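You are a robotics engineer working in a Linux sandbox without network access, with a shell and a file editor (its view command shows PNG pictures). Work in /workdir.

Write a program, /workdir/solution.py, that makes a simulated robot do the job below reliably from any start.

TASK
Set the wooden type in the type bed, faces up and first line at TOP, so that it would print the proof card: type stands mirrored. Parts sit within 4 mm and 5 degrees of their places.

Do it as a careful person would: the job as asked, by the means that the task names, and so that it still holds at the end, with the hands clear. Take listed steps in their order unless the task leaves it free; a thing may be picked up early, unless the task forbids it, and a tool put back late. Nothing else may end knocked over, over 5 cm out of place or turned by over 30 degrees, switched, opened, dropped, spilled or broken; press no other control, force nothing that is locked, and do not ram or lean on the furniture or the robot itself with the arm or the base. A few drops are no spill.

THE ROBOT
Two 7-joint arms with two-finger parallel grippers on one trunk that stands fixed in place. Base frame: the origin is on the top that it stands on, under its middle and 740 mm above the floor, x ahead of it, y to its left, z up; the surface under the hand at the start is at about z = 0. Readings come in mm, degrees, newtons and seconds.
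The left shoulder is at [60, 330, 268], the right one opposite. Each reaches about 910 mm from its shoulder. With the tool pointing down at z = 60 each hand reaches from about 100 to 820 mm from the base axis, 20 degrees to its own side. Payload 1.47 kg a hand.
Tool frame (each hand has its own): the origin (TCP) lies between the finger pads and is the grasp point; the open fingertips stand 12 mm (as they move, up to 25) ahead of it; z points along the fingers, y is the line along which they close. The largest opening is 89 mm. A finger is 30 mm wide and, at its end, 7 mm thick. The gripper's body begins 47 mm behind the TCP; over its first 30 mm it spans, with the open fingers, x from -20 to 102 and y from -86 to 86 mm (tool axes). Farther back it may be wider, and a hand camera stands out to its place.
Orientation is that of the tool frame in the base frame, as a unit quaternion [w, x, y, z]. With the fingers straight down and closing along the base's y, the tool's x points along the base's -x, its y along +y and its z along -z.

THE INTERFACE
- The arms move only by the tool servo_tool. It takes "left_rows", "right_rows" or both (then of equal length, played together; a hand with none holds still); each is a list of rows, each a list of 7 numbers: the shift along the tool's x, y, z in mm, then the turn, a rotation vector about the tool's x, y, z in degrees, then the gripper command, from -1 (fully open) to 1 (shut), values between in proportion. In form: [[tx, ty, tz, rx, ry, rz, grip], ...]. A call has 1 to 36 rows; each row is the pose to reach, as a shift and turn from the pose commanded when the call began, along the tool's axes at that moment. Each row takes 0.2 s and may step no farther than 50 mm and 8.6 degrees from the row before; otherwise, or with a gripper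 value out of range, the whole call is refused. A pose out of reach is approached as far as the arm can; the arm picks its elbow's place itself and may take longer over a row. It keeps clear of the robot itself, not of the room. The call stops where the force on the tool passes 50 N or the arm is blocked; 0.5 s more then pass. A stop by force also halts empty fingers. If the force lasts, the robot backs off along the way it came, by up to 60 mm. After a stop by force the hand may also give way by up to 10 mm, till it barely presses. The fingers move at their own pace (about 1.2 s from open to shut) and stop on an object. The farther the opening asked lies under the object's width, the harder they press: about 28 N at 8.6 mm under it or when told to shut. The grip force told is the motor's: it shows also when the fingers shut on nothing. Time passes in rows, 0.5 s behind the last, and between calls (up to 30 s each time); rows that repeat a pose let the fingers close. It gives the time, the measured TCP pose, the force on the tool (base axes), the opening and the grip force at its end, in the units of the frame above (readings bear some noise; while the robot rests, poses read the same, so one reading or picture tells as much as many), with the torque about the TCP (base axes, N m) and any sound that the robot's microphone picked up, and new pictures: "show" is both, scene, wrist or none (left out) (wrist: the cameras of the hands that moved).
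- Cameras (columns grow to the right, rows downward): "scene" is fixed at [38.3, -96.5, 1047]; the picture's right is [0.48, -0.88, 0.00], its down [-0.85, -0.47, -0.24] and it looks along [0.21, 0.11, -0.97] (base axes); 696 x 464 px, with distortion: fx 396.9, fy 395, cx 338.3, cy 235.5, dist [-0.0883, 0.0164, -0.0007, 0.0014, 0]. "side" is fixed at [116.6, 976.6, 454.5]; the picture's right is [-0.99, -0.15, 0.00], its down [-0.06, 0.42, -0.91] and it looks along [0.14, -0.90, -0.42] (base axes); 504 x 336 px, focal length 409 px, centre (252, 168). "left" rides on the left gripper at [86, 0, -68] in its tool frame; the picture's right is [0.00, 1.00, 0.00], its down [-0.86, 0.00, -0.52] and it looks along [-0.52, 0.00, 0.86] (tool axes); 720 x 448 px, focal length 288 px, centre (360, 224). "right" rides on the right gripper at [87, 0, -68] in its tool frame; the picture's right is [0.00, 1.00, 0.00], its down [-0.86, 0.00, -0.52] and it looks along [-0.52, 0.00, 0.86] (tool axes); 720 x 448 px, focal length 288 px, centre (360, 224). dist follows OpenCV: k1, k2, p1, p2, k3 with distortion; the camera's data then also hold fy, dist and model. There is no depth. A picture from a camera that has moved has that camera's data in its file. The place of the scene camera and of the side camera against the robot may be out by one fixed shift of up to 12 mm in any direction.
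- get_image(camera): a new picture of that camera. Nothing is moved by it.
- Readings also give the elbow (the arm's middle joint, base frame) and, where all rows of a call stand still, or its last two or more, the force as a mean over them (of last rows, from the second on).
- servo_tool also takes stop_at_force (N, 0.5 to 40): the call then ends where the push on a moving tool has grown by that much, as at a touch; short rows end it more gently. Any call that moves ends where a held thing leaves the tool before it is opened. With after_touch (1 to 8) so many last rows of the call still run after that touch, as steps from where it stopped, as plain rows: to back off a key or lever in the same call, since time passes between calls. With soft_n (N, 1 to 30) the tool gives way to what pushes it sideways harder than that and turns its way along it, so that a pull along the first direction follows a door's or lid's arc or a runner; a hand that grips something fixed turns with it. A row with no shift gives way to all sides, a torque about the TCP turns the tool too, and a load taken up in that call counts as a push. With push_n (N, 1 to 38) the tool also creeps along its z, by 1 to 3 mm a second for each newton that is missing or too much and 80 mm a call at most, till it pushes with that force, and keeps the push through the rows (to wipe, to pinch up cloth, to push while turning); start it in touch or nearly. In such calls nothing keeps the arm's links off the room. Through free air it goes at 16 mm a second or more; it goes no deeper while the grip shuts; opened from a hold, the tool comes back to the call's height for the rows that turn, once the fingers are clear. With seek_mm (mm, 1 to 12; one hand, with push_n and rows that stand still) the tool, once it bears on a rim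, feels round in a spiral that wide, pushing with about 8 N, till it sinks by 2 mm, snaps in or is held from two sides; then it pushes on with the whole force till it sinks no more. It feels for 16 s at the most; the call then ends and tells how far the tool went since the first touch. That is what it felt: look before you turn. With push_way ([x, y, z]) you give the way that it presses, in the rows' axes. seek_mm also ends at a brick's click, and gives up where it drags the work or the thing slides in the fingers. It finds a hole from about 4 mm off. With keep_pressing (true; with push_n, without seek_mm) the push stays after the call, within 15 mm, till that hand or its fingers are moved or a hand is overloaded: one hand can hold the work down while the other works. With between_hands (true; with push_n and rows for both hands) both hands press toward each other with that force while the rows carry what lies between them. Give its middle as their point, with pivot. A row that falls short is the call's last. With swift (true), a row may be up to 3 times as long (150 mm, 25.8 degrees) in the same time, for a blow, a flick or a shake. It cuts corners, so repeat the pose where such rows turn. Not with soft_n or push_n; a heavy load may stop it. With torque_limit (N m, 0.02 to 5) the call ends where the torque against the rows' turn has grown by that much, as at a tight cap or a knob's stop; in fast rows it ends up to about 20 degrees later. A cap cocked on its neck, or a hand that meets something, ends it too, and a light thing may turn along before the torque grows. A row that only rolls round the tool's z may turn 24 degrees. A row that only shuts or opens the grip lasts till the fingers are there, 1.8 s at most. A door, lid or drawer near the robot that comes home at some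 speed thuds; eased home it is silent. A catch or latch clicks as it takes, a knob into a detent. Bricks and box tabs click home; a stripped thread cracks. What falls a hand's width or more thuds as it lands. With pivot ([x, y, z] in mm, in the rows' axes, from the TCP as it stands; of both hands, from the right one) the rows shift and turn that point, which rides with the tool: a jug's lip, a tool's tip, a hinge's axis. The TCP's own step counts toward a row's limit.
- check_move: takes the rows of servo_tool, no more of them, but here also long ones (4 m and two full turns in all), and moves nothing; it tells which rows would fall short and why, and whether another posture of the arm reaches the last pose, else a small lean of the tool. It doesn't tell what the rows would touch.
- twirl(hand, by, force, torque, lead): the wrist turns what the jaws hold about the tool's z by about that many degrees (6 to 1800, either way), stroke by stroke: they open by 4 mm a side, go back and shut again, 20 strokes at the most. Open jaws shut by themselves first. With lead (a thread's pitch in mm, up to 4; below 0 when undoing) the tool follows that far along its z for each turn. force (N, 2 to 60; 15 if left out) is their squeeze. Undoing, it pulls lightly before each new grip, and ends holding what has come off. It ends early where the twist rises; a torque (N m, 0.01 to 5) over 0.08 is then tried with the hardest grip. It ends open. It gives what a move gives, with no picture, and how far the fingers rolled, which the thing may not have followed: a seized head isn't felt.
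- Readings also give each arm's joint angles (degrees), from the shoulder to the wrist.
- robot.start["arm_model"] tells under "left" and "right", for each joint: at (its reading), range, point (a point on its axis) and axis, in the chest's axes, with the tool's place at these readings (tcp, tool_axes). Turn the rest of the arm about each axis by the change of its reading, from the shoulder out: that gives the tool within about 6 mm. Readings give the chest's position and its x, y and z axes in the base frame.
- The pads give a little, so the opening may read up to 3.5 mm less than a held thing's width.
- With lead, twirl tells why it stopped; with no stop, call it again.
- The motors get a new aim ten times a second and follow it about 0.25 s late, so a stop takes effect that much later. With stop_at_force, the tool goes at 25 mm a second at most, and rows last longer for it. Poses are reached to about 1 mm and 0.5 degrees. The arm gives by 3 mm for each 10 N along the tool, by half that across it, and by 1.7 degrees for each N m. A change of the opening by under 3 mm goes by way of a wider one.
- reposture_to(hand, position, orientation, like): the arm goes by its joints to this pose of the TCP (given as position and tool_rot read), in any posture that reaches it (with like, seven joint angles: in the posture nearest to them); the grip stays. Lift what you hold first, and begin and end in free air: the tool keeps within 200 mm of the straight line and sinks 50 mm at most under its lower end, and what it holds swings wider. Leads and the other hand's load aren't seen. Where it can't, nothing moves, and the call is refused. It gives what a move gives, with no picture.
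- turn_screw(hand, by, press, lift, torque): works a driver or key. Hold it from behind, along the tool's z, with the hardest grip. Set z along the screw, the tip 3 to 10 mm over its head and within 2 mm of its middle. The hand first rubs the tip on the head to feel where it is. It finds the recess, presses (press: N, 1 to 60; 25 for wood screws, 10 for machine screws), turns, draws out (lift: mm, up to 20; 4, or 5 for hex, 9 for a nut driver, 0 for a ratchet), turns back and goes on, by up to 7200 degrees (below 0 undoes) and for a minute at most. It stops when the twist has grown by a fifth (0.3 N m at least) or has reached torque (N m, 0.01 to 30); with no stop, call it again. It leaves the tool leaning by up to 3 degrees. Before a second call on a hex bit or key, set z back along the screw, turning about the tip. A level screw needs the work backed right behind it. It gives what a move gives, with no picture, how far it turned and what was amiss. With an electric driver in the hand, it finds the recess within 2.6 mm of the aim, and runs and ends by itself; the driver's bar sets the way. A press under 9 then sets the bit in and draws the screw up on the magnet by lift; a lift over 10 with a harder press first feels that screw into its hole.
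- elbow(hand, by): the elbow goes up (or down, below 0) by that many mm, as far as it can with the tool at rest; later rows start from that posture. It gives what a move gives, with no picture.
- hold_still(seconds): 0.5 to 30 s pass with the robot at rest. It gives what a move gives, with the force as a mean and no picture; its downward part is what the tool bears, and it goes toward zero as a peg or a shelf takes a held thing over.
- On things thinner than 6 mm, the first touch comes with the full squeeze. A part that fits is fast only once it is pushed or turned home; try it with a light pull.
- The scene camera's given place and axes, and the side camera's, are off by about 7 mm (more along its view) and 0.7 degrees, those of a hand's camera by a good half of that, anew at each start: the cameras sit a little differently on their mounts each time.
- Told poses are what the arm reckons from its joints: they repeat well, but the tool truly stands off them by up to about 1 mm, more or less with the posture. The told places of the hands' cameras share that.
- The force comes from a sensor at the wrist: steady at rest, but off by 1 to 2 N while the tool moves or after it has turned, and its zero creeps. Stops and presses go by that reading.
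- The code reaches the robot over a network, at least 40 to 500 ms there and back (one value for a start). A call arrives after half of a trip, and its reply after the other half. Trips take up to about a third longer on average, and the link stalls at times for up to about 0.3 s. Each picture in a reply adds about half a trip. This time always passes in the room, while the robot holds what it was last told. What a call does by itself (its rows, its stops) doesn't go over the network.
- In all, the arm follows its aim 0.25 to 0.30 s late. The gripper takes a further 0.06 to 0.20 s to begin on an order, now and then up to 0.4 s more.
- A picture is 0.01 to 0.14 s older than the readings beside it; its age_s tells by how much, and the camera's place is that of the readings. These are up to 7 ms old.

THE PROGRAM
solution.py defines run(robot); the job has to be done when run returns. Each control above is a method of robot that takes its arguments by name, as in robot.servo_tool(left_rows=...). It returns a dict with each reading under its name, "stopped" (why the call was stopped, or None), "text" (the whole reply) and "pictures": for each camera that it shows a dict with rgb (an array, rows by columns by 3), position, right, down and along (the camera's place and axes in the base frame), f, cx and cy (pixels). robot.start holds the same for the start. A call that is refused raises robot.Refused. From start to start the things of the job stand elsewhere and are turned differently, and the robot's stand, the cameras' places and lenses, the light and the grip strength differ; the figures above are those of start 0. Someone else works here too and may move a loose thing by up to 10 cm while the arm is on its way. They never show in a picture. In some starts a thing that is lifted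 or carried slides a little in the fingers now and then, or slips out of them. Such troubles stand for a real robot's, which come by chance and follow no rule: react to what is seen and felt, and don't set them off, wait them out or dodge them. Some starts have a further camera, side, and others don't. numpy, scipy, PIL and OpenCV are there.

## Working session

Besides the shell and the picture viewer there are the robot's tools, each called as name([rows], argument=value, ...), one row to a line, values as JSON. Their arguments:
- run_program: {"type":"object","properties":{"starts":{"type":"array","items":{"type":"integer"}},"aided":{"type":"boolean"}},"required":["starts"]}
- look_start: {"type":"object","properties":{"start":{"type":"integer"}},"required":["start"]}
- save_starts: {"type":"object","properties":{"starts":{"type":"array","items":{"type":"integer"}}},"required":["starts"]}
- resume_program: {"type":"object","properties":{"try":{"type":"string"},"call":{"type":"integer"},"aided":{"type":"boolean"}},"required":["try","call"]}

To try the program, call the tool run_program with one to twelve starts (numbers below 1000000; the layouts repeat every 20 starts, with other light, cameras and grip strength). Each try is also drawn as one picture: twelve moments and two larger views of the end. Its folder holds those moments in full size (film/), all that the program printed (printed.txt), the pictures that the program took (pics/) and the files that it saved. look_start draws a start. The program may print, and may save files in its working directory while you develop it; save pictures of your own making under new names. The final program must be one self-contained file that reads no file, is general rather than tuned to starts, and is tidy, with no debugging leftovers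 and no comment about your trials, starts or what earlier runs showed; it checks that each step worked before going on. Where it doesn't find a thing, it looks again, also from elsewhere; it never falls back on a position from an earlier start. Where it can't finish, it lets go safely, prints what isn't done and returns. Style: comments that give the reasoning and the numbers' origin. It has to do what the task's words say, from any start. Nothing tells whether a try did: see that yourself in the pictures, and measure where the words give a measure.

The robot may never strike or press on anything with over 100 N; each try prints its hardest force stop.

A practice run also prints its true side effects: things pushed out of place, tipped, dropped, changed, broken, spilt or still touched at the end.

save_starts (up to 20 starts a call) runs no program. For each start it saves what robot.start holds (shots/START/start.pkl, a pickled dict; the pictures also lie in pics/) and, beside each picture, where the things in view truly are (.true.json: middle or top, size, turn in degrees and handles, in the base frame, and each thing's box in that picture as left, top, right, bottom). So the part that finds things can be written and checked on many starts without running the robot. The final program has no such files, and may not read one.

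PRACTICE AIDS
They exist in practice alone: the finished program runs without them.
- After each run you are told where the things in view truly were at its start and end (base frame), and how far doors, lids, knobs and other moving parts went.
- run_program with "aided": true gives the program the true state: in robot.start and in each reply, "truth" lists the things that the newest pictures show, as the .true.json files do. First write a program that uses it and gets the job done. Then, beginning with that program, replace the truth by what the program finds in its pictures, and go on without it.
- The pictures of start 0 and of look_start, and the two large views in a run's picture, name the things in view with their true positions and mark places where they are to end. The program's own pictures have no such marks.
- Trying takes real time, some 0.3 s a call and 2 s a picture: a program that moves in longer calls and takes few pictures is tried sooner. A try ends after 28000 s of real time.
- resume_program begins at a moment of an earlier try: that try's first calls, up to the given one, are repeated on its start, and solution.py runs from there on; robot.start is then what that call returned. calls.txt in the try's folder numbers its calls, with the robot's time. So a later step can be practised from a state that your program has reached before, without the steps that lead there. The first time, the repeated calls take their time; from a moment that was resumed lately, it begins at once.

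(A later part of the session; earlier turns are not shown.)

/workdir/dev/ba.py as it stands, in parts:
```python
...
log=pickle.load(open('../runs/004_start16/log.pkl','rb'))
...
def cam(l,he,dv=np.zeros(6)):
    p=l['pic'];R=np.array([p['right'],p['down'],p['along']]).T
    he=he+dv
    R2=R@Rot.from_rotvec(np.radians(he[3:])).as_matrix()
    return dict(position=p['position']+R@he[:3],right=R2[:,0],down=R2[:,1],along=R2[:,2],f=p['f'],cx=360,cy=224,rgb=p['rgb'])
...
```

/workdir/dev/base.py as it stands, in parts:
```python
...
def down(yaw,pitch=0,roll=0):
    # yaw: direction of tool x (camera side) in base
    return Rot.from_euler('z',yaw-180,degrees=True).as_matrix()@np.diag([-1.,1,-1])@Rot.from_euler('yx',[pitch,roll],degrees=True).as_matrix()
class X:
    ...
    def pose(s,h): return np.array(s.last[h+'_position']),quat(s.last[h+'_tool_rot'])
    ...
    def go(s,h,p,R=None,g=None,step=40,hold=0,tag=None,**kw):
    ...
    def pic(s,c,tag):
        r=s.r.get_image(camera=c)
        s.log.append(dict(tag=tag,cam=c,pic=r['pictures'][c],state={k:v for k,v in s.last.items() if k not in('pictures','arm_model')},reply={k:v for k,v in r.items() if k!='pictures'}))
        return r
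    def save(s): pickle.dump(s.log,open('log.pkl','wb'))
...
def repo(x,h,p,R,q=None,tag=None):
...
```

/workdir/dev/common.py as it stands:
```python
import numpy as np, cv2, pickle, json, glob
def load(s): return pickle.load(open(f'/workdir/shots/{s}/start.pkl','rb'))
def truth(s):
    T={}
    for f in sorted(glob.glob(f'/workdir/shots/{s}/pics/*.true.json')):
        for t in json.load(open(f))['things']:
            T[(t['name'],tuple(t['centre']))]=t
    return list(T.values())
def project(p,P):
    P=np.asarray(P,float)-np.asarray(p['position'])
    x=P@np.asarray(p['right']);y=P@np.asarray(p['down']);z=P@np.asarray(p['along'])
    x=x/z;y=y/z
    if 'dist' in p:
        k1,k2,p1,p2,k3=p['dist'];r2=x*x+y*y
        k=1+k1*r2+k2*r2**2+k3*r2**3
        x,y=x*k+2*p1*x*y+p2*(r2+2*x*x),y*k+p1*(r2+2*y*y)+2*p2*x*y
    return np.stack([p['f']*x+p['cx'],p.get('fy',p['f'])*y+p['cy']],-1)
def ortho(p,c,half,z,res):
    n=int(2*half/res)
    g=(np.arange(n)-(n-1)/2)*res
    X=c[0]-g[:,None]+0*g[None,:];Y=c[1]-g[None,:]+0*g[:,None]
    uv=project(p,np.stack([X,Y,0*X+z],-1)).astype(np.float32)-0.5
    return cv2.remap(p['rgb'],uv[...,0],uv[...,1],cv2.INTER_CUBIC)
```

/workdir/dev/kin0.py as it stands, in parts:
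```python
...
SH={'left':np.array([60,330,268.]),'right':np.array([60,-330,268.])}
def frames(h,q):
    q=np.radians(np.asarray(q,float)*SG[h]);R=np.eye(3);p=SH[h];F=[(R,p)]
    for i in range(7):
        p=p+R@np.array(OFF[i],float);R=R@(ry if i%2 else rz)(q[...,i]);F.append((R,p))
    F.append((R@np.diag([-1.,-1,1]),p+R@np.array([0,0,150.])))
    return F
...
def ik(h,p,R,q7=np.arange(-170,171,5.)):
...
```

View /workdir/out/z.png

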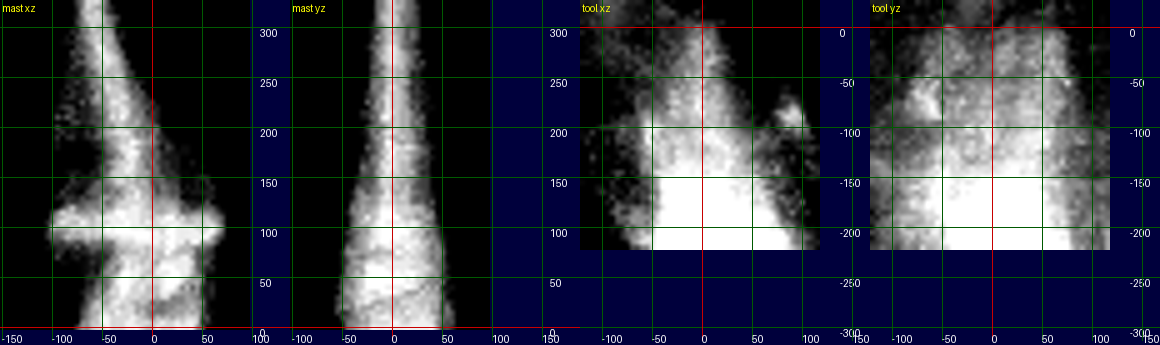

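```bash
cd /workdir; cat dev/kin0.py dev/base.py > solution.py; cat >> solution.py <<'E'
def run(robot):
    x=X(robot); T=robot.start['truth']; h='right'
    def rel(d,n=1,g=1,**kw):
        x.last=r=robot.servo_tool(right_rows=[[*map(float,np.array(d)*k/n),g] for k in list(range(1,n+1))+[n,n]],**kw)
        print('rel',d,r['right_position'],r['right_contact_force'],r['right_ft_torque'],r['right_width'],r['right_grasp_force'],r['stopped'])
    try:
        repo(x,'left',(300,560,250),down(45))
        B=np.array([328.9,-71.5,0.])
        repo(x,h,(300,-250,250),down(160))
        for yaw in (150,90,0,-90):
            for z,pitch,off in ((130,0,0),(110,25,-40)):
                a=np.radians(yaw)
                repo(x,h,B+[off*np.cos(a),off*np.sin(a),z],down(yaw,pitch),tag='bed')
        repo(x,h,(330,-300,150),down(-90))
        for t in T:
            c=np.array(t['centre'])*[1,1,0]
            if t['name'][:8] not in ('letter c','letter f','letter a') or c[1]>0: continue
            b=np.degrees(np.arctan2(*(c-SH[h])[1::-1]))
            for (dy,pitch,off,z) in ((-130,10,-60,75),(-130,35,-85,70),(130,35,-85,70),(130,10,-60,75)):
                if 'letter c' in t['name']: dy=np.sign(dy)*(160 if pitch>20 else 140); pitch=0; off=-90; z=75
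                a=np.radians(b+dy)
                repo(x,h,c+[off*np.cos(a),off*np.sin(a),z],down(np.degrees(a),pitch),tag=('block',t))
        t=[t for t in T if 'letter h' in t['name'] and t['centre'][1]<0][0]; c=np.array(t['centre'])*[1,1,0]
        R=down(t['yaw']); repo(x,h,c+[0,0,100],R)
        x.go(h,c+[0,0,60],R,g=-.15,hold=4,tag='grasp'); x.go(h,c+[0,0,34.5],R,hold=2,tag='grasp')
        x.go(h,c+[0,0,34.5],R,g=1,hold=5,tag='grasp'); x.go(h,c+[0,0,75],R,hold=2,tag='grasp')
        R=down(-90.18)
        x.go(h,B+[0,0,75],R,hold=2,tag='grasp');x.go(h,B+[0,0,52],R,hold=2,tag='grasp')
        x.pic('scene','grasp');x.pic('side','grasp')
        x.go(h,B+[0,0,42],R,step=1,stop_at_force=4)
        if x.pose(h)[0][2]>45:
            x.last=robot.servo_tool(right_rows=[[0,0,0,0,0,0,1]]*3,push_n=8,seek_mm=3); print(x.last['text'])
            x.go(h,x.pose(h)[0]+[0,0,2])
        x.pic(h,'grasp')
        for s in [1]*5+[-1]*10+[1]*5: rel([0,s*.5,0,0,0,0])
        for s in [1]*4+[-1]*8+[1]*4: rel([0,0,0,0,0,s*1.2])
        rel([-58,0,0,0,0,0],10,stop_at_force=5)
        rel([-8,0,0,0,0,0],10,stop_at_force=3); x.pic(h,'grasp')
        rel([120,0,0,0,0,0],20,stop_at_force=5)
        rel([9,0,0,0,0,0],10,stop_at_force=3); x.pic(h,'grasp')
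        rel([0,0,4,0,0,0],5,stop_at_force=3)
        rel([0,0,0,0,0,0],1,g=0); x.pic(h,'grasp')
        rel([0,0,-30,0,0,0],2,g=0); x.pic(h,'grasp')
        x.go(h,(330,-300,150),down(-30))
        u=np.array([np.cos(-1.),np.sin(-1.),0]); b=np.degrees(-1); S=SH[h]*[1,1,0]
        def chk(p,R,name):
            rows=x.rows(h,p,R,step=4000,ang=400); r=robot.check_move(right_rows=rows); print('CHK',name,r['text'])
        x.g[h]=-.1
        repo(x,h,S+u*280+[0,0,35],down(b))
        for r_ in (220,200,180,160,140,120,105): chk(S+u*r_+[0,0,35],down(b),r_)
        for yaw,pitch in ((0,0),(0,20),(60,0),(60,20),(90,0),(130,-25)):
            R=down(b+yaw,-pitch); p=S+u*170+[0,0,70]
            Q=ik(h,p,R,np.arange(-165,166,3.)); F=frames(h,Q)
            print('wrist r',np.linalg.norm((F[8][1]-F[8][0][:,:,2]*247-SH[h])[0,:2]))
            c=abs(Q[:,4]+140)+abs(Q[:,2])*.2+1000*(F[4][1][:,2]<400); q=Q[c.argmin()]
            print('flip',yaw,pitch,np.round(q))
            if repo(x,h,p,R,q):
                x.pic('scene','flip')
                chk(S+u*70+[0,0,35],R,70)
                chk(S+u*125+[0,0,35],R,125)
                x.go(h,S+u*125+[0,0,35],R,step=10); print(x.last['right_joint angles']); x.go(h,S+u*190+[0,0,120],R,step=20); print(x.last['right_joint angles'])
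    finally:
        x.save()
E
```

```text
(no output)
```

run_program(starts=[16], aided=true)

```text
start 16: the program ran to its end; ended at 211 s after 139 calls; force stops 1, the hardest at 50 N; side effects: none; picture: runs/005_start16/film.png
truly, at the start (base frame, mm): letter c type block middle [212.0, -273.0, 12.0], turned -56.0 degrees; letter r type block middle [167.0, 24.0, 12.0], turned 64.0 degrees; letter a type block middle [309.0, -334.0, 12.0], turned 147.0 degrees; letter f type block middle [539.0, -324.0, 12.0], turned -74.0 degrees; letter t type block middle [471.0, 91.0, 12.0], turned -128.0 degrees; letter w type block middle [477.0, 205.0, 12.0], turned -111.0 degrees; letter i type block middle [479.0, -101.0, 12.0], turned -75.0 degrees; letter t type block middle [460.0, -470.0, 12.0], turned -58.0 degrees; letter h type block middle [336.0, 316.0, 12.0], turned -84.0 degrees; heart type block middle [304.0, 147.0, 12.0], turned -133.0 degrees; letter h type block middle [410.0, -319.0, 12.0], turned -136.0 degrees; letter e type block middle [363.0, 158.0, 12.0], turned -171.0 degrees; letter a type block middle [427.0, 313.0, 12.0], turned -76.0 degrees; letter r type block middle [245.0, 214.0, 12.0], turned 162.0 degrees; letter t type block middle [367.0, -490.0, 12.0], turned -65.0 degrees; proof card middle [624.0, -56.0, 107.0], turned -89.0 degrees
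truly, at the end (base frame, mm): letter c type block middle [212.0, -273.0, 12.0], turned -56.0 degrees; letter r type block middle [167.0, 24.0, 12.0], turned 64.0 degrees; letter a type block middle [309.0, -334.0, 12.0], turned 147.0 degrees; letter f type block middle [539.0, -324.0, 12.0], turned -74.0 degrees; letter t type block middle [471.0, 91.0, 12.0], turned -128.0 degrees; letter w type block middle [477.0, 205.0, 12.0], turned -111.0 degrees; letter i type block middle [479.0, -101.0, 12.0], turned -75.0 degrees; letter t type block middle [460.0, -470.0, 12.0], turned -58.0 degrees; letter h type block middle [336.0, 316.0, 12.0], turned -84.0 degrees; heart type block middle [304.0, 147.0, 12.0], turned -133.0 degrees; letter h type block middle [329.0, -134.0, 18.0], turned -90.0 degrees; letter e type block middle [363.0, 158.0, 12.0], turned -171.0 degrees; letter a type block middle [427.0, 313.0, 12.0], turned -76.0 degrees; letter r type block middle [245.0, 214.0, 12.0], turned 162.0 degrees; letter t type block middle [367.0, -490.0, 12.0], turned -65.0 degrees
t the robot's body; short by 42.0 mm and 5.0 degrees; no clear posture reaches the last pose from here)
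CHK 125 every row is in reach
go right n=22 t=191.9 rt=4.2 pos=[ 126.9 -435.1   33.5] err=[-0.64  0.08 -1.5 ] rerr=[-0.38 -0.09 -0.18] F=[0.1, 0.1, 0.0] w=48.8 gf=0.0 stop=None
[-45.5, -31.9, -17.4, 180.0, -12.3, 51.1, 8.2]
go right n=6 t=193.8 rt=1.6 pos=[ 163.3 -490.5  119.8] err=[ 0.64 -0.62 -0.2 ] rerr=[-0.17 -0.21 -0.12] F=[-0.1, 0.3, -0.1] w=48.8 gf=0.1 stop=None
[-41.8, -31.9, -16.0, 162.2, -7.7, 68.9, 7.4]
wrist r 170.00000000000026
flip 60 0 [-134.  -29.   59.  163. -140.  -41.   66.]
REFUSED [ 151.851392   -473.05006742   70.        ] [-134.  -29.   59.  163. -140.  -41.   66.] it found no way there; nothing moved
wrist r 224.49526298593005
flip 60 20 [-141.  -48.   84.  153. -141.  -51.   84.]
repo right dt=4.6 rt=4.1 dq=133 err=[-0.1  0.6  0.4] qerr=[ 0.  -0.9 -0.1  0.2  0.6 -0.5 -0.7] None
CHK 70 right hand would fall short: row 1 (row 1: the arm would meet the robot's body; short by 62.0 mm and 0.0 degrees; no clear posture reaches the last pose from here)
CHK 125 every row is in reach
go right n=6 t=200.9 rt=1.9 pos=[ 128.2 -436.7   34.9] err=[ 0.66 -1.52 -0.1 ] rerr=[ 0.12 -0.19 -0.05] F=[0.0, 0.0, 0.1] w=48.8 gf=0.1 stop=None
[-136.7, -46.7, 86.5, 162.5, -134.7, -44.1, 81.3]
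go right n=6 t=202.8 rt=1.8 pos=[ 162.2 -489.3  120.9] err=[-0.46  0.58  0.9 ] rerr=[-0.1  -0.08 -0.01] F=[0.1, 0.1, 0.0] w=48.8 gf=0.0 stop=None
[-139.6, -50.7, 75.7, 147.2, -146.0, -60.4, 83.5]
wrist r 169.99999999999986
flip 90 0 [-134.  -29.   59.  163. -140.  -41.   36.]
REFUSED [ 151.851392   -473.05006742   70.        ] [-134.  -29.   59.  163. -140.  -41.   36.] it found no way there; nothing moved
wrist r 250.22004315342713
flip 130 -25 [ -16.   26.  -71.  148. -141.  -57.  -15.]
repo right dt=4.0 rt=3.8 dq=147 err=[-0.2 -0.3  0.5] qerr=[-0.5 -0.5  0.6 -0.1 -0.4  0.2  0.7] None
CHK 70 right hand would fall short: row 1 (row 1: the arm would meet the robot's body; short by 47.0 mm and 0.0 degrees; no clear posture reaches the last pose from here)
CHK 125 every row is in reach
go right n=6 t=209.3 rt=1.5 pos=[ 127.5 -434.6   34.5] err=[-0.04  0.58 -0.5 ] rerr=[ 0.19 -0.03  0.38] F=[0.1, 0.1, 0.1] w=48.8 gf=0.0 stop=None
[-25.1, 26.6, -66.2, 156.9, -138.3, -47.6, -25.5]
go right n=6 t=211.2 rt=1.5 pos=[ 162.5 -490.1  120.4] err=[-0.16 -0.22  0.4 ] rerr=[-0.02  0.05 -0.2 ] F=[0.1, 0.0, 0.0] w=48.8 gf=0.0 stop=None
[-5.6, 20.6, -79.8, 142.4, -148.5, -63.7, -3.3]
```

```bash
cd /workdir/runs/005_start16; grep -v "^repo.*None" printed.txt | cut -c1-330 | head -100
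```

```text
go right n=6 t=83.0 rt=2.1 pos=[ 410.1 -319.2   59.9] err=[ 0.1 -0.2 -0.1] rerr=[-0.36 -0.02  0.05] F=[-0.1, 0.0, 0.0] w=50.8 gf=0.1 stop=None
go right n=3 t=84.6 rt=1.2 pos=[ 409.9 -319.2   34. ] err=[-0.1 -0.2 -0.5] rerr=[0.11 0.04 0.05] F=[-0.1, -0.2, 0.1] w=50.8 gf=0.1 stop=None
go right n=6 t=86.9 rt=2.4 pos=[ 410.7 -319.2   35.2] err=[ 0.7 -0.2  0.7] rerr=[ 0.04 -0.11  0.05] F=[-0.4, 0.0, 0.4] w=37.2 gf=21.9 stop=None
go right n=3 t=88.4 rt=1.9 pos=[ 409.6 -319.    74.3] err=[-0.4  0.  -0.7] rerr=[ 0.11  0.04 -0.06] F=[-0.1, 0.0, -0.2] w=37.2 gf=21.3 stop=None
go right n=9 t=91.2 rt=3.8 pos=[328.8 -71.2  74.6] err=[-0.1  0.3 -0.4] rerr=[ 0.24 -0.24  0.1 ] F=[-0.2, 0.1, 0.0] w=37.2 gf=21.5 stop=None
go right n=3 t=92.8 rt=2.0 pos=[328.6 -71.4  52.3] err=[-0.3  0.1  0.3] rerr=[-0.4   0.24  0.02] F=[-0.1, 0.0, 0.0] w=37.2 gf=21.1 stop=None
go right n=11 t=95.7 rt=2.7 pos=[329.4 -71.3  49. ] err=[0.5 0.2 7. ] rerr=[-0.32  0.   -0.14] F=[0.1, -0.2, -0.3] w=37.2 gf=21.1 stop=stopped in row 7 (right hand): the force on the tool changed by as much as was asked; the commanded pose now lies on the row's line, as far along as the tool got
clock: 106.6
left_position: [300.1, 560.1, 249.7]
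left_tool_rot: [0.0, 0.924, 0.384, -0.002]
left_contact_force: [1.1, -0.6, -0.9]
left_mean force: [1.24, -0.45, -0.89]
left_ft_torque: [0.08, 0.11, 0.01]
left_width: 88.8
left_grasp_force: 0.2
left_joint angles: [-44.0, -27.7, 0.2, 139.5, 0.0, 68.4, 1.3]
left_elbow: [-3.8, 267.9, 551.9]
right_position: [328.2, -71.4, 40.6]
right_tool_rot: [0.011, -0.707, 0.707, -0.008]
right_contact_force: [-0.1, -0.2, 0.9]
right_mean force: [-0.52, 0.05, 7.25]
right_ft_torque: [-0.02, 0.01, 0.0]
right_width: 37.2
right_grasp_force: 21.8
right_joint angles: [21.4, 3.5, 22.3, 150.2, -4.9, 25.3, 138.1]
right_elbow: [114.8, -287.1, 557.0]
right joints allow a turn about the tool's z of: [30.0, -350.0]
the right tool went since the first touch: [-1.2, 0.1, -0.6]
chest position: [-0.0, 0.1, 267.9]
chest axes: [[1.0, 0.0, 0.0], [0.0, 1.0, 0.0], [0.0, 0.0, 1.0]]
stopped in row 3 (right hand): it sank and bears again, or is held from two sides; the commanded pose is now the measured one
go right n=1 t=107.5 rt=1.5 pos=[328.3 -71.4  42.4] err=[ 0.1  0.  -0.2] rerr=[ 0.16 -0.    0.  ] F=[0.2, 0.1, -0.3] w=37.2 gf=21.4 stop=None
rel [0, 0.5, 0, 0, 0, 0] [328.3, -71.4, 42.4] [-0.1, 0.1, -0.4] [-0.02, -0.01, -0.01] 37.2 21.4 None
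rel [0, 0.5, 0, 0, 0, 0] [328.1, -71.3, 42.5] [2.6, 0.3, -0.5] [-0.05, -0.08, 0.02] 37.2 21.1 None
rel [0, 0.5, 0, 0, 0, 0] [328.1, -71.3, 42.6] [2.6, 0.1, -0.4] [-0.03, -0.08, 0.01] 37.2 20.5 None
rel [0, 0.5, 0, 0, 0, 0] [328.0, -71.4, 42.8] [4.8, 0.0, -1.5] [-0.02, -0.14, 0.03] 37.2 21.8 None
rel [0, 0.5, 0, 0, 0, 0] [328.0, -71.3, 42.9] [4.6, -0.2, -1.1] [0.0, -0.14, 0.03] 37.2 21.7 None
rel [0, -0.5, 0, 0, 0, 0] [327.8, -71.3, 43.2] [4.6, 0.0, -0.8] [-0.03, -0.13, 0.04] 37.2 21.0 None
rel [0, -0.5, 0, 0, 0, 0] [327.9, -71.2, 42.9] [2.6, 0.0, 0.5] [-0.05, -0.07, 0.02] 37.2 20.9 None
rel [0, -0.5, 0, 0, 0, 0] [327.9, -71.2, 42.8] [2.7, 0.0, 0.2] [-0.02, -0.09, 0.02] 37.2 22.0 None
rel [0, -0.5, 0, 0, 0, 0] [328.0, -71.1, 42.7] [0.8, 0.2, -0.1] [0.0, -0.03, 0.01] 37.2 21.3 None
rel [0, -0.5, 0, 0, 0, 0] [328.0, -71.2, 42.7] [0.6, 0.2, -0.2] [-0.02, -0.03, 0.01] 37.2 21.4 None
rel [0, -0.5, 0, 0, 0, 0] [328.6, -71.0, 42.3] [-0.2, 0.2, -0.1] [-0.02, -0.03, 0.0] 37.2 21.5 None
rel [0, -0.5, 0, 0, 0, 0] [328.6, -71.0, 42.3] [-0.1, 0.1, -0.1] [-0.03, -0.01, 0.01] 37.2 21.1 None
rel [0, -0.5, 0, 0, 0, 0] [328.8, -71.0, 42.0] [-2.7, 0.1, 0.2] [-0.02, 0.04, 0.02] 37.2 21.9 None
rel [0, -0.5, 0, 0, 0, 0] [328.8, -71.0, 42.0] [-2.7, 0.2, 0.0] [-0.01, 0.04, 0.01] 37.2 21.5 None
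rel [0, -0.5, 0, 0, 0, 0] [328.9, -71.0, 42.1] [-4.4, 0.3, -0.4] [0.0, 0.13, 0.01] 37.2 21.6 None
rel [0, 0.5, 0, 0, 0, 0] [328.8, -71.0, 41.9] [-3.4, 0.0, 0.7] [-0.01, 0.08, 0.02] 37.2 21.5 None
rel [0, 0.5, 0, 0, 0, 0] [328.8, -71.0, 41.9] [-3.3, 0.1, 0.6] [-0.03, 0.06, 0.01] 37.2 21.6 None
rel [0, 0.5, 0, 0, 0, 0] [328.7, -71.0, 42.7] [-0.9, -0.1, -0.6] [-0.02, 0.02, 0.0] 37.2 21.3 None
rel [0, 0.5, 0, 0, 0, 0] [328.7, -71.0, 42.7] [-0.8, 0.0, -0.3] [-0.04, -0.01, 0.0] 37.2 21.3 None
rel [0, 0.5, 0, 0, 0, 0] [328.3, -71.1, 42.7] [0.7, 0.0, -0.2] [-0.01, -0.05, 0.01] 37.2 21.4 None
rel [0, 0, 0, 0, 0, 1.2] [328.5, -71.2, 42.6] [1.0, -0.5, -0.3] [-0.01, -0.06, 0.02] 37.2 21.3 None
rel [0, 0, 0, 0, 0, 1.2] [328.6, -71.1, 42.6] [0.6, -0.4, 0.2] [-0.01, -0.02, 0.38] 37.2 21.3 None
rel [0, 0, 0, 0, 0, 1.2] [328.6, -71.0, 42.5] [0.5, -0.6, 0.3] [-0.04, -0.03, 0.72] 37.2 21.5 None
rel [0, 0, 0, 0, 0, 1.2] [328.6, -70.8, 42.5] [0.8, -0.5, 0.2] [-0.05, 0.0, 0.94] 38.0 21.6 None
rel [0, 0, 0, 0, 0, -1.2] [328.6, -70.7, 42.4] [0.0, 0.5, 0.6] [-0.01, 0.02, 0.64] 38.0 21.9 None
rel [0, 0, 0, 0, 0, -1.2] [328.6, -71.1, 42.4] [-0.1, 0.3, 0.6] [0.01, -0.02, 0.37] 37.6 21.9 None
rel [0, 0, 0, 0, 0, -1.2] [328.6, -71.2, 42.3] [-0.2, 0.2, -0.4] [-0.03, -0.04, 0.02] 37.2 21.8 None
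rel [0, 0, 0, 0, 0, -1.2] [328.3, -71.1, 42.2] [0.0, 0.0, -0.1] [-0.02, 0.0, 0.01] 37.2 21.5 None
rel [0, 0, 0, 0, 0, -1.2] [328.3, -71.0, 42.2] [0.1, 0.0, -0.1] [0.01, -0.01, -0.03] 37.2 21.3 None
rel [0, 0, 0, 0, 0, -1.2] [328.4, -71.2, 42.2] [-0.2, 0.6, 0.0] [0.0, 0.01, -0.42] 36.8 20.9 None
rel [0, 0, 0, 0, 0, -1.2] [328.3, -71.5, 42.2] [-0.4, 0.6, -0.6] [0.07, 0.07, -0.76] 37.2 21.4 None
rel [0, 0, 0, 0, 0, -1.2] [328.3, -71.4, 42.1] [0.4, -2.4, -0.2] [-0.01, 0.06, -0.93] 38.0 21.6 None
rel [0, 0, 0, 0, 0, 1.2] [328.3, -71.1, 42.1] [0.6, -3.0, -0.2] [-0.08, 0.01, -0.56] 38.0 22.4 None
rel [0, 0, 0, 0, 0, 1.2] [328.4, -70.4, 42.1] [0.6, -3.0, -0.1] [-0.06, -0.01, -0.48] 37.6 21.6 None
rel [0, 0, 0, 0, 0, 1.2] [328.4, -70.0, 42.1] [0.0, -0.4, -0.2] [0.04, -0.01, -0.02] 37.2 21.6 None
rel [0, 0, 0, 0, 0, 1.2] [328.4, -71.3, 43.0] [0.0, -0.1, -0.2] [0.01, 0.0, 0.0] 37.2 21.5 None
rel [-58, 0, 0, 0, 0, 0] [328.0, -13.5, 42.8] [0.2, -0.1, -0.2] [0.04, -0.02, 0.01] 37.2 21.1 None
rel [-8, 0, 0, 0, 0, 0] [327.9, -5.4, 42.8] [0.5, 0.0, -0.3] [-0.02, 0.0, 0.0] 37.2 21.2 None
rel [120, 0, 0, 0, 0, 0] [328.0, -125.3, 41.9] [0.5, 0.0, 0.0] [-0.01, 0.01, 0.01] 37.2 21.3 None
rel [9, 0, 0, 0, 0, 0] [328.4, -134.4, 41.7] [0.0, -0.1, -0.3] [0.0, 0.0, -0.01] 37.2 21.8 None
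rel [0, 0, 4, 0, 0, 0] [328.3, -134.3, 41.0] [0.1, 0.0, 0.2] [0.0, -0.01, 0.01] 37.2 21.2 stopped in row 3 (right hand): the force on the tool changed by as much as was asked; the commanded pose now lies on the row's line, as far along as the tool got
rel [0, 0, 0, 0, 0, 0] [328.3, -134.3, 41.0] [0.0, 0.2, 0.1] [-0.02, 0.0, 0.0] 44.0 0.1 None
rel [0, 0, -30, 0, 0, 0] [327.6, -134.2, 70.8] [0.0, 0.1, 0.1] [-0.02, -0.01, -0.01] 44.0 0.0 None
go right n=8 t=180.6 rt=2.2 pos=[ 329.2 -300.5  150.5] err=[-0.8 -0.5  0.5] rerr=[-0.11  0.03  0.45] F=[0.0, 0.1, 0.1] w=0.0 gf=17.7 stop=None
CHK 220 every row is in reach
CHK 200 every row is in reach
CHK 180 every row is in reach
CHK 160 right hand would fall short: row 1 (row 1: joint 4 at its end (1 is at the shoulder); short by 20.0 mm and 0.0 degrees; another posture of the arm reaches the last pose)
CHK 140 right hand would fall short: row 1 (row 1: joint 4 at its end (1 is at the shoulder); short by 34.0 mm and 0.0 degrees; another posture of the arm reaches the last pose)
CHK 120 right hand would fall short: row 1 (row 1: joint 4 at its end (1 is at the shoulder); short by 60.0 mm and 0.0 degrees; no clear posture reaches the last pose from here; it does with the tool turned by [3.0, 15.0, 0.0] degrees about the base axes)
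CHK 105 right hand would fall short: row 1 (row 1: joint 4 at its end (1 is at the shoulder); short by 77.0 mm and 0.0 degrees; no clear posture reaches the last pose from here; it does with the tool turned by [13.0, 8.0, 0.0] degrees about the base axes)
wrist r 170.0
flip 0 0 [-134.  -29.   59.  163. -140.  -41.  126.]
REFUSED [ 151.851392   -473.05006742   70.        ] [-134.  -29.   59.  163. -140.  -41.  126.] it found no way there; nothing moved
wrist r 254.47897540144
flip 0 20 [  12.   40.  -85.  147. -141.  -58.  129.]
repo right dt=3.2 rt=2.2 dq=141 err=[  94.2 -139.4  -42.9] qerr=[ -59.1  -40.9   71.9   15.9  113.3   66.2 -103.7] stopped (right hand): the force on the tool passed its limit at 50 N (the readings are from after the stop); the commanded pose is now the measured one
CHK 70 right hand would fall short: row 1 (row 1: the arm would meet the robot's body; short by 42.0 mm and 5.0 degrees; no clear posture reaches the last pose from here)
CHK 125 every row is in reach
go right n=22 t=191.9 rt=4.2 pos=[ 126.9 -435.1   33.5] err=[-0.64  0.08 -1.5 ] rerr=[-0.38 -0.09 -0.18] F=[0.1, 0.1, 0.0] w=48.8 gf=0.0 stop=None
[-45.5, -31.9, -17.4, 180.0, -12.3, 51.1, 8.2]
go right n=6 t=193.8 rt=1.6 pos=[ 163.3 -490.5  119.8] err=[ 0.64 -0.62 -0.2 ] rerr=[-0.17 -0.21 -0.12] F=[-0.1, 0.3, -0.1] w=48.8 gf=0.1 stop=None
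[-41.8, -31.9, -16.0, 162.2, -7.7, 68.9, 7.4]
wrist r 170.00000000000026
flip 60 0 [-134.  -29.   59.  163. -140.  -41.   66.]
REFUSED [ 151.851392   -473.05006742   70.        ] [-134.  -29.   59.  163. -140.  -41.   66.] it found no way there; nothing moved
wrist r 224.49526298593005
flip 60 20 [-141.  -48.   84.  153. -141.  -51.   84.]
```

```bash
cd /workdir/dev; python3 -c "
from ba import *
from PIL import Image
x=np.load('ba.npy')
l2=pickle.load(open('../runs/005_start16/log.pkl','rb'))
B=[(l,x[:6]) for l in log if l['tag'][0]=='block'][:28]+[(l,np.zeros(6)) for l in l2 if l['tag'][0]=='block']
T=[ortho(cam(l,h),l['tag'][1]['centre'],32,23,0.5) for l,h in B]
print([l['tag'][1]['name'][:8] for l,h in B][::4],len(T))
A=np.hstack([np.vstack(T[i:i+4]) for i in range(0,len(T)//4*4,4)])
G=[l['pic']['rgb'] for l in l2 if l['tag']=='grasp' and l['cam']=='right']
im=Image.new('RGB',(1440,512+448)); im.paste(Image.fromarray(A),(0,0)); im.paste(Image.fromarray(np.hstack([G[0],G[5]])),(0,512)); im.save('../out/z.png')
"
```

```text
['letter t', 'letter w', 'letter h', 'heart ty', 'letter e', 'letter a', 'letter r', 'letter c', 'letter a', 'letter f'] 40
```

View /workdir/out/z.png

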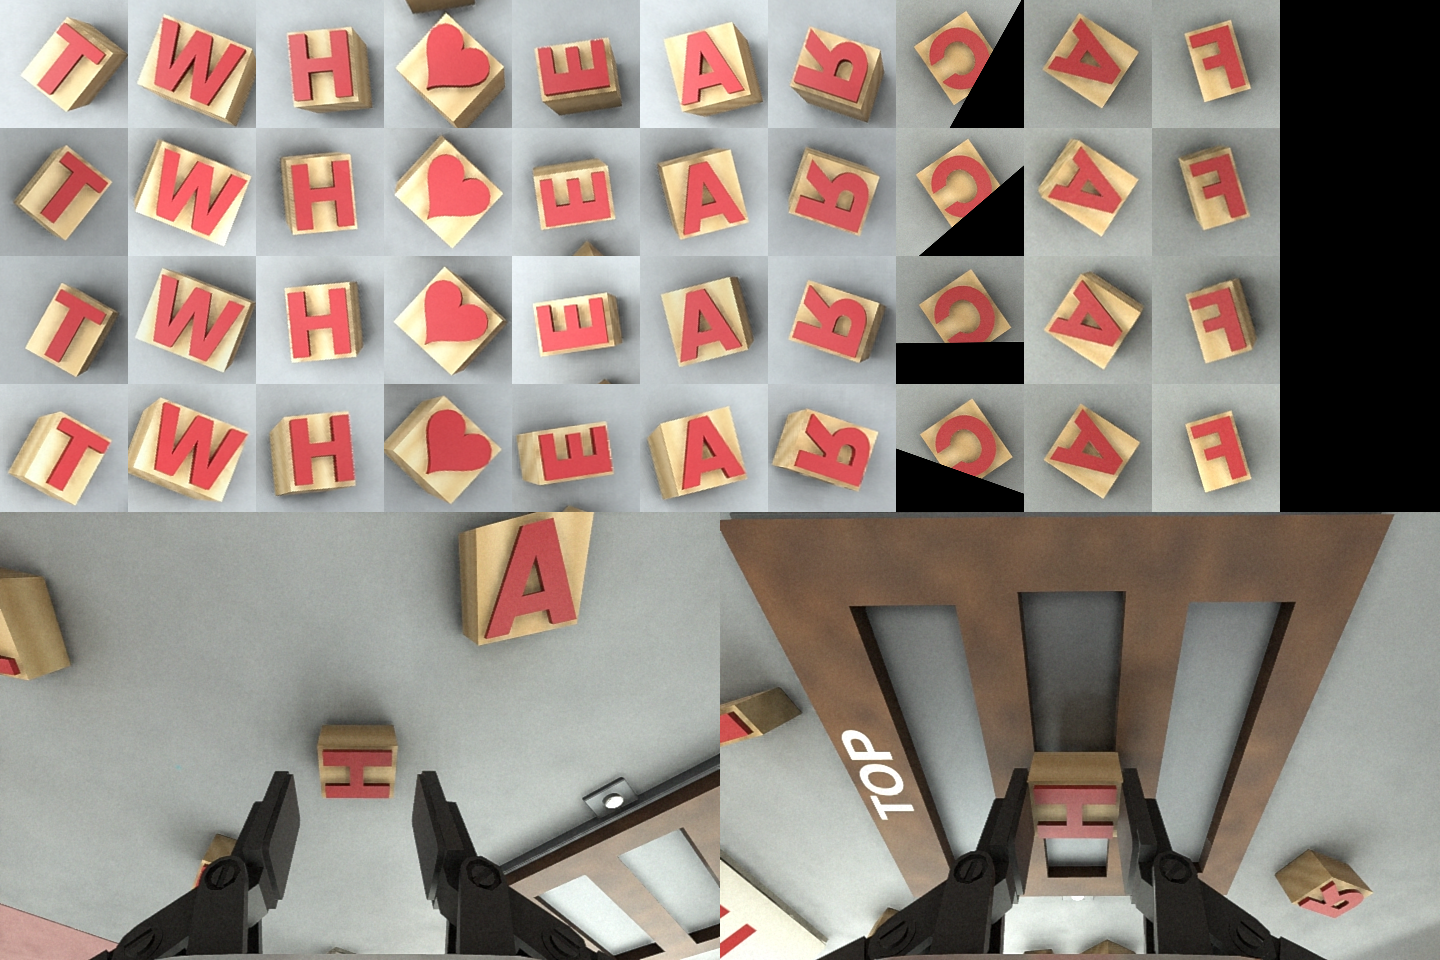

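```bash
cd /workdir/dev; cat > gl0.py <<'E'
from ba import *
from PIL import Image
x=np.load('ba.npy')
l2=pickle.load(open('../runs/005_start16/log.pkl','rb'))
B=[(l,x[:6]) for l in log if l['tag'][0]=='block'][:28]+[(l,np.zeros(6)) for l in l2 if l['tag'][0]=='block']
g=(np.arange(520)-259.5)*.1; U,Vv=np.meshgrid(g,-g)
def patch(l,h,dx=0,dy=0,da=0):
    t=l['tag'][1];a=np.radians(t['yaw']+da);c=cam(l,h)
    X=t['centre'][0]+np.cos(a)*(U+dx)-np.sin(a)*(Vv+dy);Y=t['centre'][1]+np.sin(a)*(U+dx)+np.cos(a)*(Vv+dy)
    uv=project(c,np.stack([X,Y,0*X+23],-1)).astype(np.float32)-.5
    im=cv2.remap(c['rgb'].astype(np.float32),uv[...,0],uv[...,1],cv2.INTER_LINEAR,borderValue=(np.nan,)*3)
    return im
out={};tiles=[]
for i in range(0,40,4):
    name=B[i][0]['tag'][1]['name'];k='♥' if 'heart' in name else name[7].upper()
    if k=='A' and k in out: continue
    if k=='C':
        P=[patch(*B[i+j]) for j in range(4)]; R=[p[...,0]-2*p[...,1]+p[...,2] for p in P]; A=[]
        for r in R:
            best=min(((np.nanmean((np.roll(r,(a,b),(0,1))[::4,::4]-R[0][::4,::4])**2),a,b) for a in range(-40,41,1) for b in range(-40,41,1)))
            A.append(np.roll(r,best[1:],(0,1)))
        r=np.nan_to_num(np.nanmean(A,0))
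    else:
        p=patch(*B[i+(0 if k=='F' else 1)]); r=p[...,0]-2*p[...,1]+p[...,2]
    r=cv2.GaussianBlur(r,(0,0),2); m=(r>0.45*np.median(r[r>50])).astype(np.uint8)
    cs=[c for c in cv2.findContours(m,cv2.RETR_LIST,cv2.CHAIN_APPROX_NONE)[0] if cv2.contourArea(c)>800]
    cs.sort(key=lambda c:-cv2.contourArea(c)); mid=(cs[0][:,0].max(0)+cs[0][:,0].min(0))/2
    out[k]=[np.round((cv2.approxPolyDP(c,3.5 if k in 'CR♥' else 9,True)[:,0]-mid)*[.1,-.1],1).tolist() for c in cs]
    print(k,np.ptp(cs[0][:,0],axis=0)*.1,' | '.join(' '.join(f'{a},{b}' for a,b in c) for c in out[k]))
E
python3 gl0.py 2>/dev/null
```

```text
T [25.7 32.8] -12.0,16.3 -12.4,10.0 -4.4,9.1 -4.2,-15.7 3.2,-16.2 4.2,8.5 5.2,9.6 12.4,9.9 12.8,15.5
W [43.4 32.8] -21.6,15.9 -13.8,-16.0 -5.2,-15.8 0.2,1.6 4.8,-15.8 13.8,-16.1 21.4,15.7 13.7,15.5 9.3,-3.7 4.0,15.7 -4.1,16.0 -9.6,-3.8 -14.0,15.8
H [29. 33.] -13.7,16.3 -14.3,-15.6 -7.0,-16.0 -6.1,-3.6 -0.5,-2.8 5.8,-3.6 6.5,-16.2 13.7,-16.1 14.2,15.7 6.4,15.6 5.7,3.9 -2.7,3.6 -6.0,4.5 -6.5,16.0
♥ [35.7 31.3] 11.9,15.2 8.6,15.6 6.0,15.2 2.8,13.4 -0.0,10.5 -5.1,14.8 -8.0,15.6 -10.6,15.4 -14.8,13.4 -17.4,10.0 -17.8,6.2 -17.0,3.1 -15.4,0.4 -4.2,-10.4 -0.0,-15.6 4.9,-9.8 14.6,-0.6 17.0,3.2 17.8,6.4 17.2,10.2 15.0,13.2
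E [23.6 32.8] -11.0,16.1 -11.0,10.1 2.1,9.0 1.7,3.7 -10.0,2.2 -9.4,-2.7 1.6,-3.3 2.1,-8.2 0.8,-10.0 -11.3,-10.4 -11.6,-15.7 10.8,-16.3 11.4,15.6
A [30.9 33.1] -4.4,16.2 -15.4,-16.0 -8.2,-16.2 -6.1,-11.5 -4.2,-10.6 5.2,-10.6 8.4,-16.0 15.2,-16.0 4.6,15.6 | -0.2,5.6 3.2,-2.8 2.6,-4.2 -3.2,-3.6
R [27.5 33.1] -10.6,13.4 -13.2,9.2 -13.8,7.2 -13.6,3.6 -11.9,0.2 -9.8,-1.8 -7.4,-3.2 -6.8,-4.4 -13.4,-15.2 -13.4,-16.0 -11.9,-16.4 -4.6,-16.0 2.2,-5.6 4.0,-4.4 4.6,-5.2 5.2,-16.2 6.4,-16.6 13.2,-16.2 13.6,-15.2 13.4,15.8 11.0,16.4 -2.2,16.6 -7.4,15.4 | -4.4,7.8 -1.8,9.5 4.2,9.4 4.9,7.2 4.6,2.6 3.8,2.0 1.8,1.8 -3.1,2.4 -4.9,4.6
C [28.  31.2] -1.5,15.6 -5.7,14.8 -9.2,12.9 -12.5,9.3 -14.0,5.3 -12.5,4.8 -6.9,5.0 -4.3,7.7 -1.3,8.8 0.9,8.7 3.0,7.9 5.0,6.1 6.5,2.9 6.8,-1.1 5.6,-5.1 3.1,-7.7 0.6,-8.6 -3.1,-8.2 -7.1,-4.9 -13.3,-4.9 -14.0,-5.7 -12.5,-9.2 -8.9,-13.0 -4.9,-15.0 0.1,-15.6 4.6,-14.7 7.8,-13.0 10.2,-10.8 12.8,-6.5 14.0,0.1 12.9,6.2 10.3,10.7 7.8,13.0 5.1,14.5 2.5,15.3
F [20.6 31.1] -10.0,15.2 -9.8,9.6 1.6,9.5 2.5,8.5 1.9,3.2 -6.8,2.4 -6.8,-2.4 2.0,-3.2 3.0,-15.2 10.0,-15.2 9.7,15.2
```

```bash
cd /workdir/dev; cat > card0.py <<'E'
from ba import *
from PIL import Image
x=np.load('ba.npy')
def rect(p,t):
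    a=np.radians(t['yaw']);ex=np.array([np.cos(a),np.sin(a),0]);ey=np.array([-np.sin(a),np.cos(a),0])
    up=ey*np.cos(np.radians(55))+[0,0,np.sin(np.radians(55))]
    o=np.array(t['centre'])*[1,1,0]-81.5*ey
    U,V=np.meshgrid(np.arange(-170,170.),np.arange(280,-20.,-1))
    uv=project(p,o+U[...,None]*ex+V[...,None]*up).astype(np.float32)-.5
    return cv2.remap(p['rgb'],uv[...,0],uv[...,1],cv2.INTER_LINEAR)
d=load(16);t=[t for t in truth(16) if 'card' in t['name']][0]
L=cam({'pic':d['pictures']['left']},x[:6]); S=dict(d['pictures']['scene']);S['position']=S['position']+[-9,6.5,0]
T=[rect(p,t) for p in (L,S,cam(V[15],x[:6]),d['pictures']['right'])]
for im in T:
    f=im.astype(float);m=((f[...,0]-2*f[...,1]+f[...,2])>55).astype(np.uint8)
    n,_,st,_=cv2.connectedComponentsWithStats(m)
    print([(int(s[0]-170),int(s[0]+s[2]-170),int(280-s[1]-s[3]),int(280-s[1])) for s in st[1:] if s[4]>100])
Image.fromarray(np.hstack(T)).save('../out/z.png')
E
python3 card0.py
```

```text
[(50, 81, 171, 215), (87, 121, 171, 215), (-83, -74, 185, 211), (8, 43, 171, 199), (-9, 23, 93, 134), (27, 67, 93, 134), (72, 118, 96, 134), (-87, -74, 93, 121), (-30, -16, 93, 118), (-90, -53, 18, 57), (-48, -18, 18, 57), (-12, 24, 17, 57), (32, 67, 17, 56), (75, 106, 17, 56)]
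[(-53, -18, 163, 203), (33, 61, 163, 203), (66, 98, 163, 203), (-96, -60, 163, 202), (-10, 26, 163, 202), (-99, -47, 89, 129), (-40, -27, 89, 128), (-21, 11, 89, 128), (16, 53, 88, 128), (59, 103, 92, 127), (-95, -59, 16, 55), (-54, -26, 16, 55), (-17, 18, 16, 55), (26, 59, 16, 54), (67, 97, 15, 54)]
[(-19, 19, 21, 63), (26, 60, 21, 63), (66, 99, 21, 63), (45, 64, -20, -8)]
[(-104, -67, 168, 209), (59, 91, 167, 209), (-61, -39, 167, 198), (-104, -51, 91, 131), (-44, -31, 91, 131), (59, 97, 95, 131), (-14, -3, 91, 112), (-95, -59, 17, 56), (-55, -26, 18, 56), (-18, 17, 17, 56), (24, 57, 17, 56), (64, 94, 18, 55)]
```

View /workdir/out/z.png

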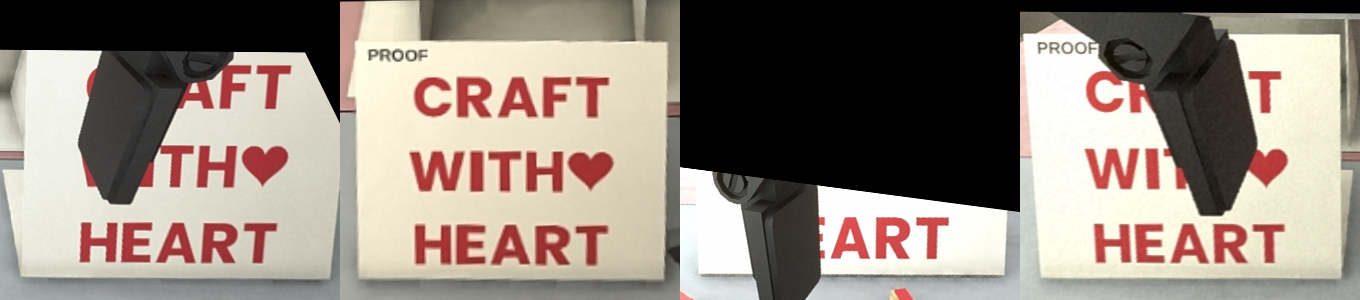

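```bash
cd /workdir/dev; for a in 60 62 65; do echo $a; sed "s/radians(55)/radians($a)/g" card0.py > /tmp/c.py; cp /tmp/c.py c_.py; python3 c_.py | head -2; done; rm c_.py
```

```text
60
[(38, 65, 171, 212), (70, 102, 171, 212), (-90, -81, 183, 208), (-2, 32, 171, 197), (-17, 15, 95, 135), (21, 57, 94, 135), (63, 107, 97, 134), (-91, -78, 95, 122), (-35, -22, 95, 119), (-91, -55, 19, 59), (-49, -21, 19, 59), (-14, 23, 18, 58), (30, 64, 18, 58), (70, 102, 18, 58)]
[(-94, -59, 169, 209), (-52, -18, 169, 210), (-10, 26, 169, 209), (33, 60, 169, 210), (66, 97, 169, 210), (-98, -46, 93, 134), (-39, -26, 93, 134), (-20, 11, 93, 133), (17, 52, 92, 133), (58, 102, 96, 132), (-94, -59, 17, 58), (-54, -25, 17, 58), (-17, 18, 17, 57), (26, 59, 17, 57), (67, 96, 16, 57)]
62
[(32, 59, 171, 211), (64, 95, 171, 211), (-93, -84, 183, 207), (-6, 27, 171, 196), (-20, 12, 95, 136), (18, 54, 95, 136), (59, 103, 98, 135), (-93, -79, 96, 122), (-37, -25, 96, 120), (-91, -56, 19, 60), (-50, -22, 19, 60), (-14, 22, 18, 59), (29, 62, 18, 59), (69, 100, 18, 59)]
[(-93, -58, 172, 213), (-51, -17, 172, 213), (-10, 26, 172, 213), (33, 60, 172, 213), (66, 97, 172, 213), (-97, -45, 95, 136), (-39, -26, 95, 136), (-20, 11, 95, 136), (17, 52, 94, 136), (58, 102, 98, 135), (-94, -59, 18, 59), (-53, -25, 17, 59), (-17, 18, 17, 58), (26, 59, 17, 58), (67, 96, 17, 58)]
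65
[(24, 49, 172, 210), (54, 85, 172, 210), (-12, 20, 172, 196), (-24, 7, 97, 137), (12, 49, 97, 137), (53, 96, 100, 136), (-96, -82, 97, 124), (-40, -28, 97, 121), (-93, -56, 20, 61), (-52, -22, 20, 61), (-15, 22, 19, 61), (26, 61, 19, 60), (66, 97, 19, 60)]
[(-91, -57, 178, 219), (-50, -17, 177, 219), (-9, 26, 177, 219), (33, 60, 177, 219), (65, 96, 177, 219), (-96, -45, 98, 141), (-38, -26, 98, 141), (-20, 11, 98, 140), (17, 52, 98, 140), (58, 101, 102, 139), (-94, -58, 18, 61), (-53, -25, 18, 61), (-17, 18, 18, 61), (26, 59, 18, 60), (67, 96, 17, 60)]
```

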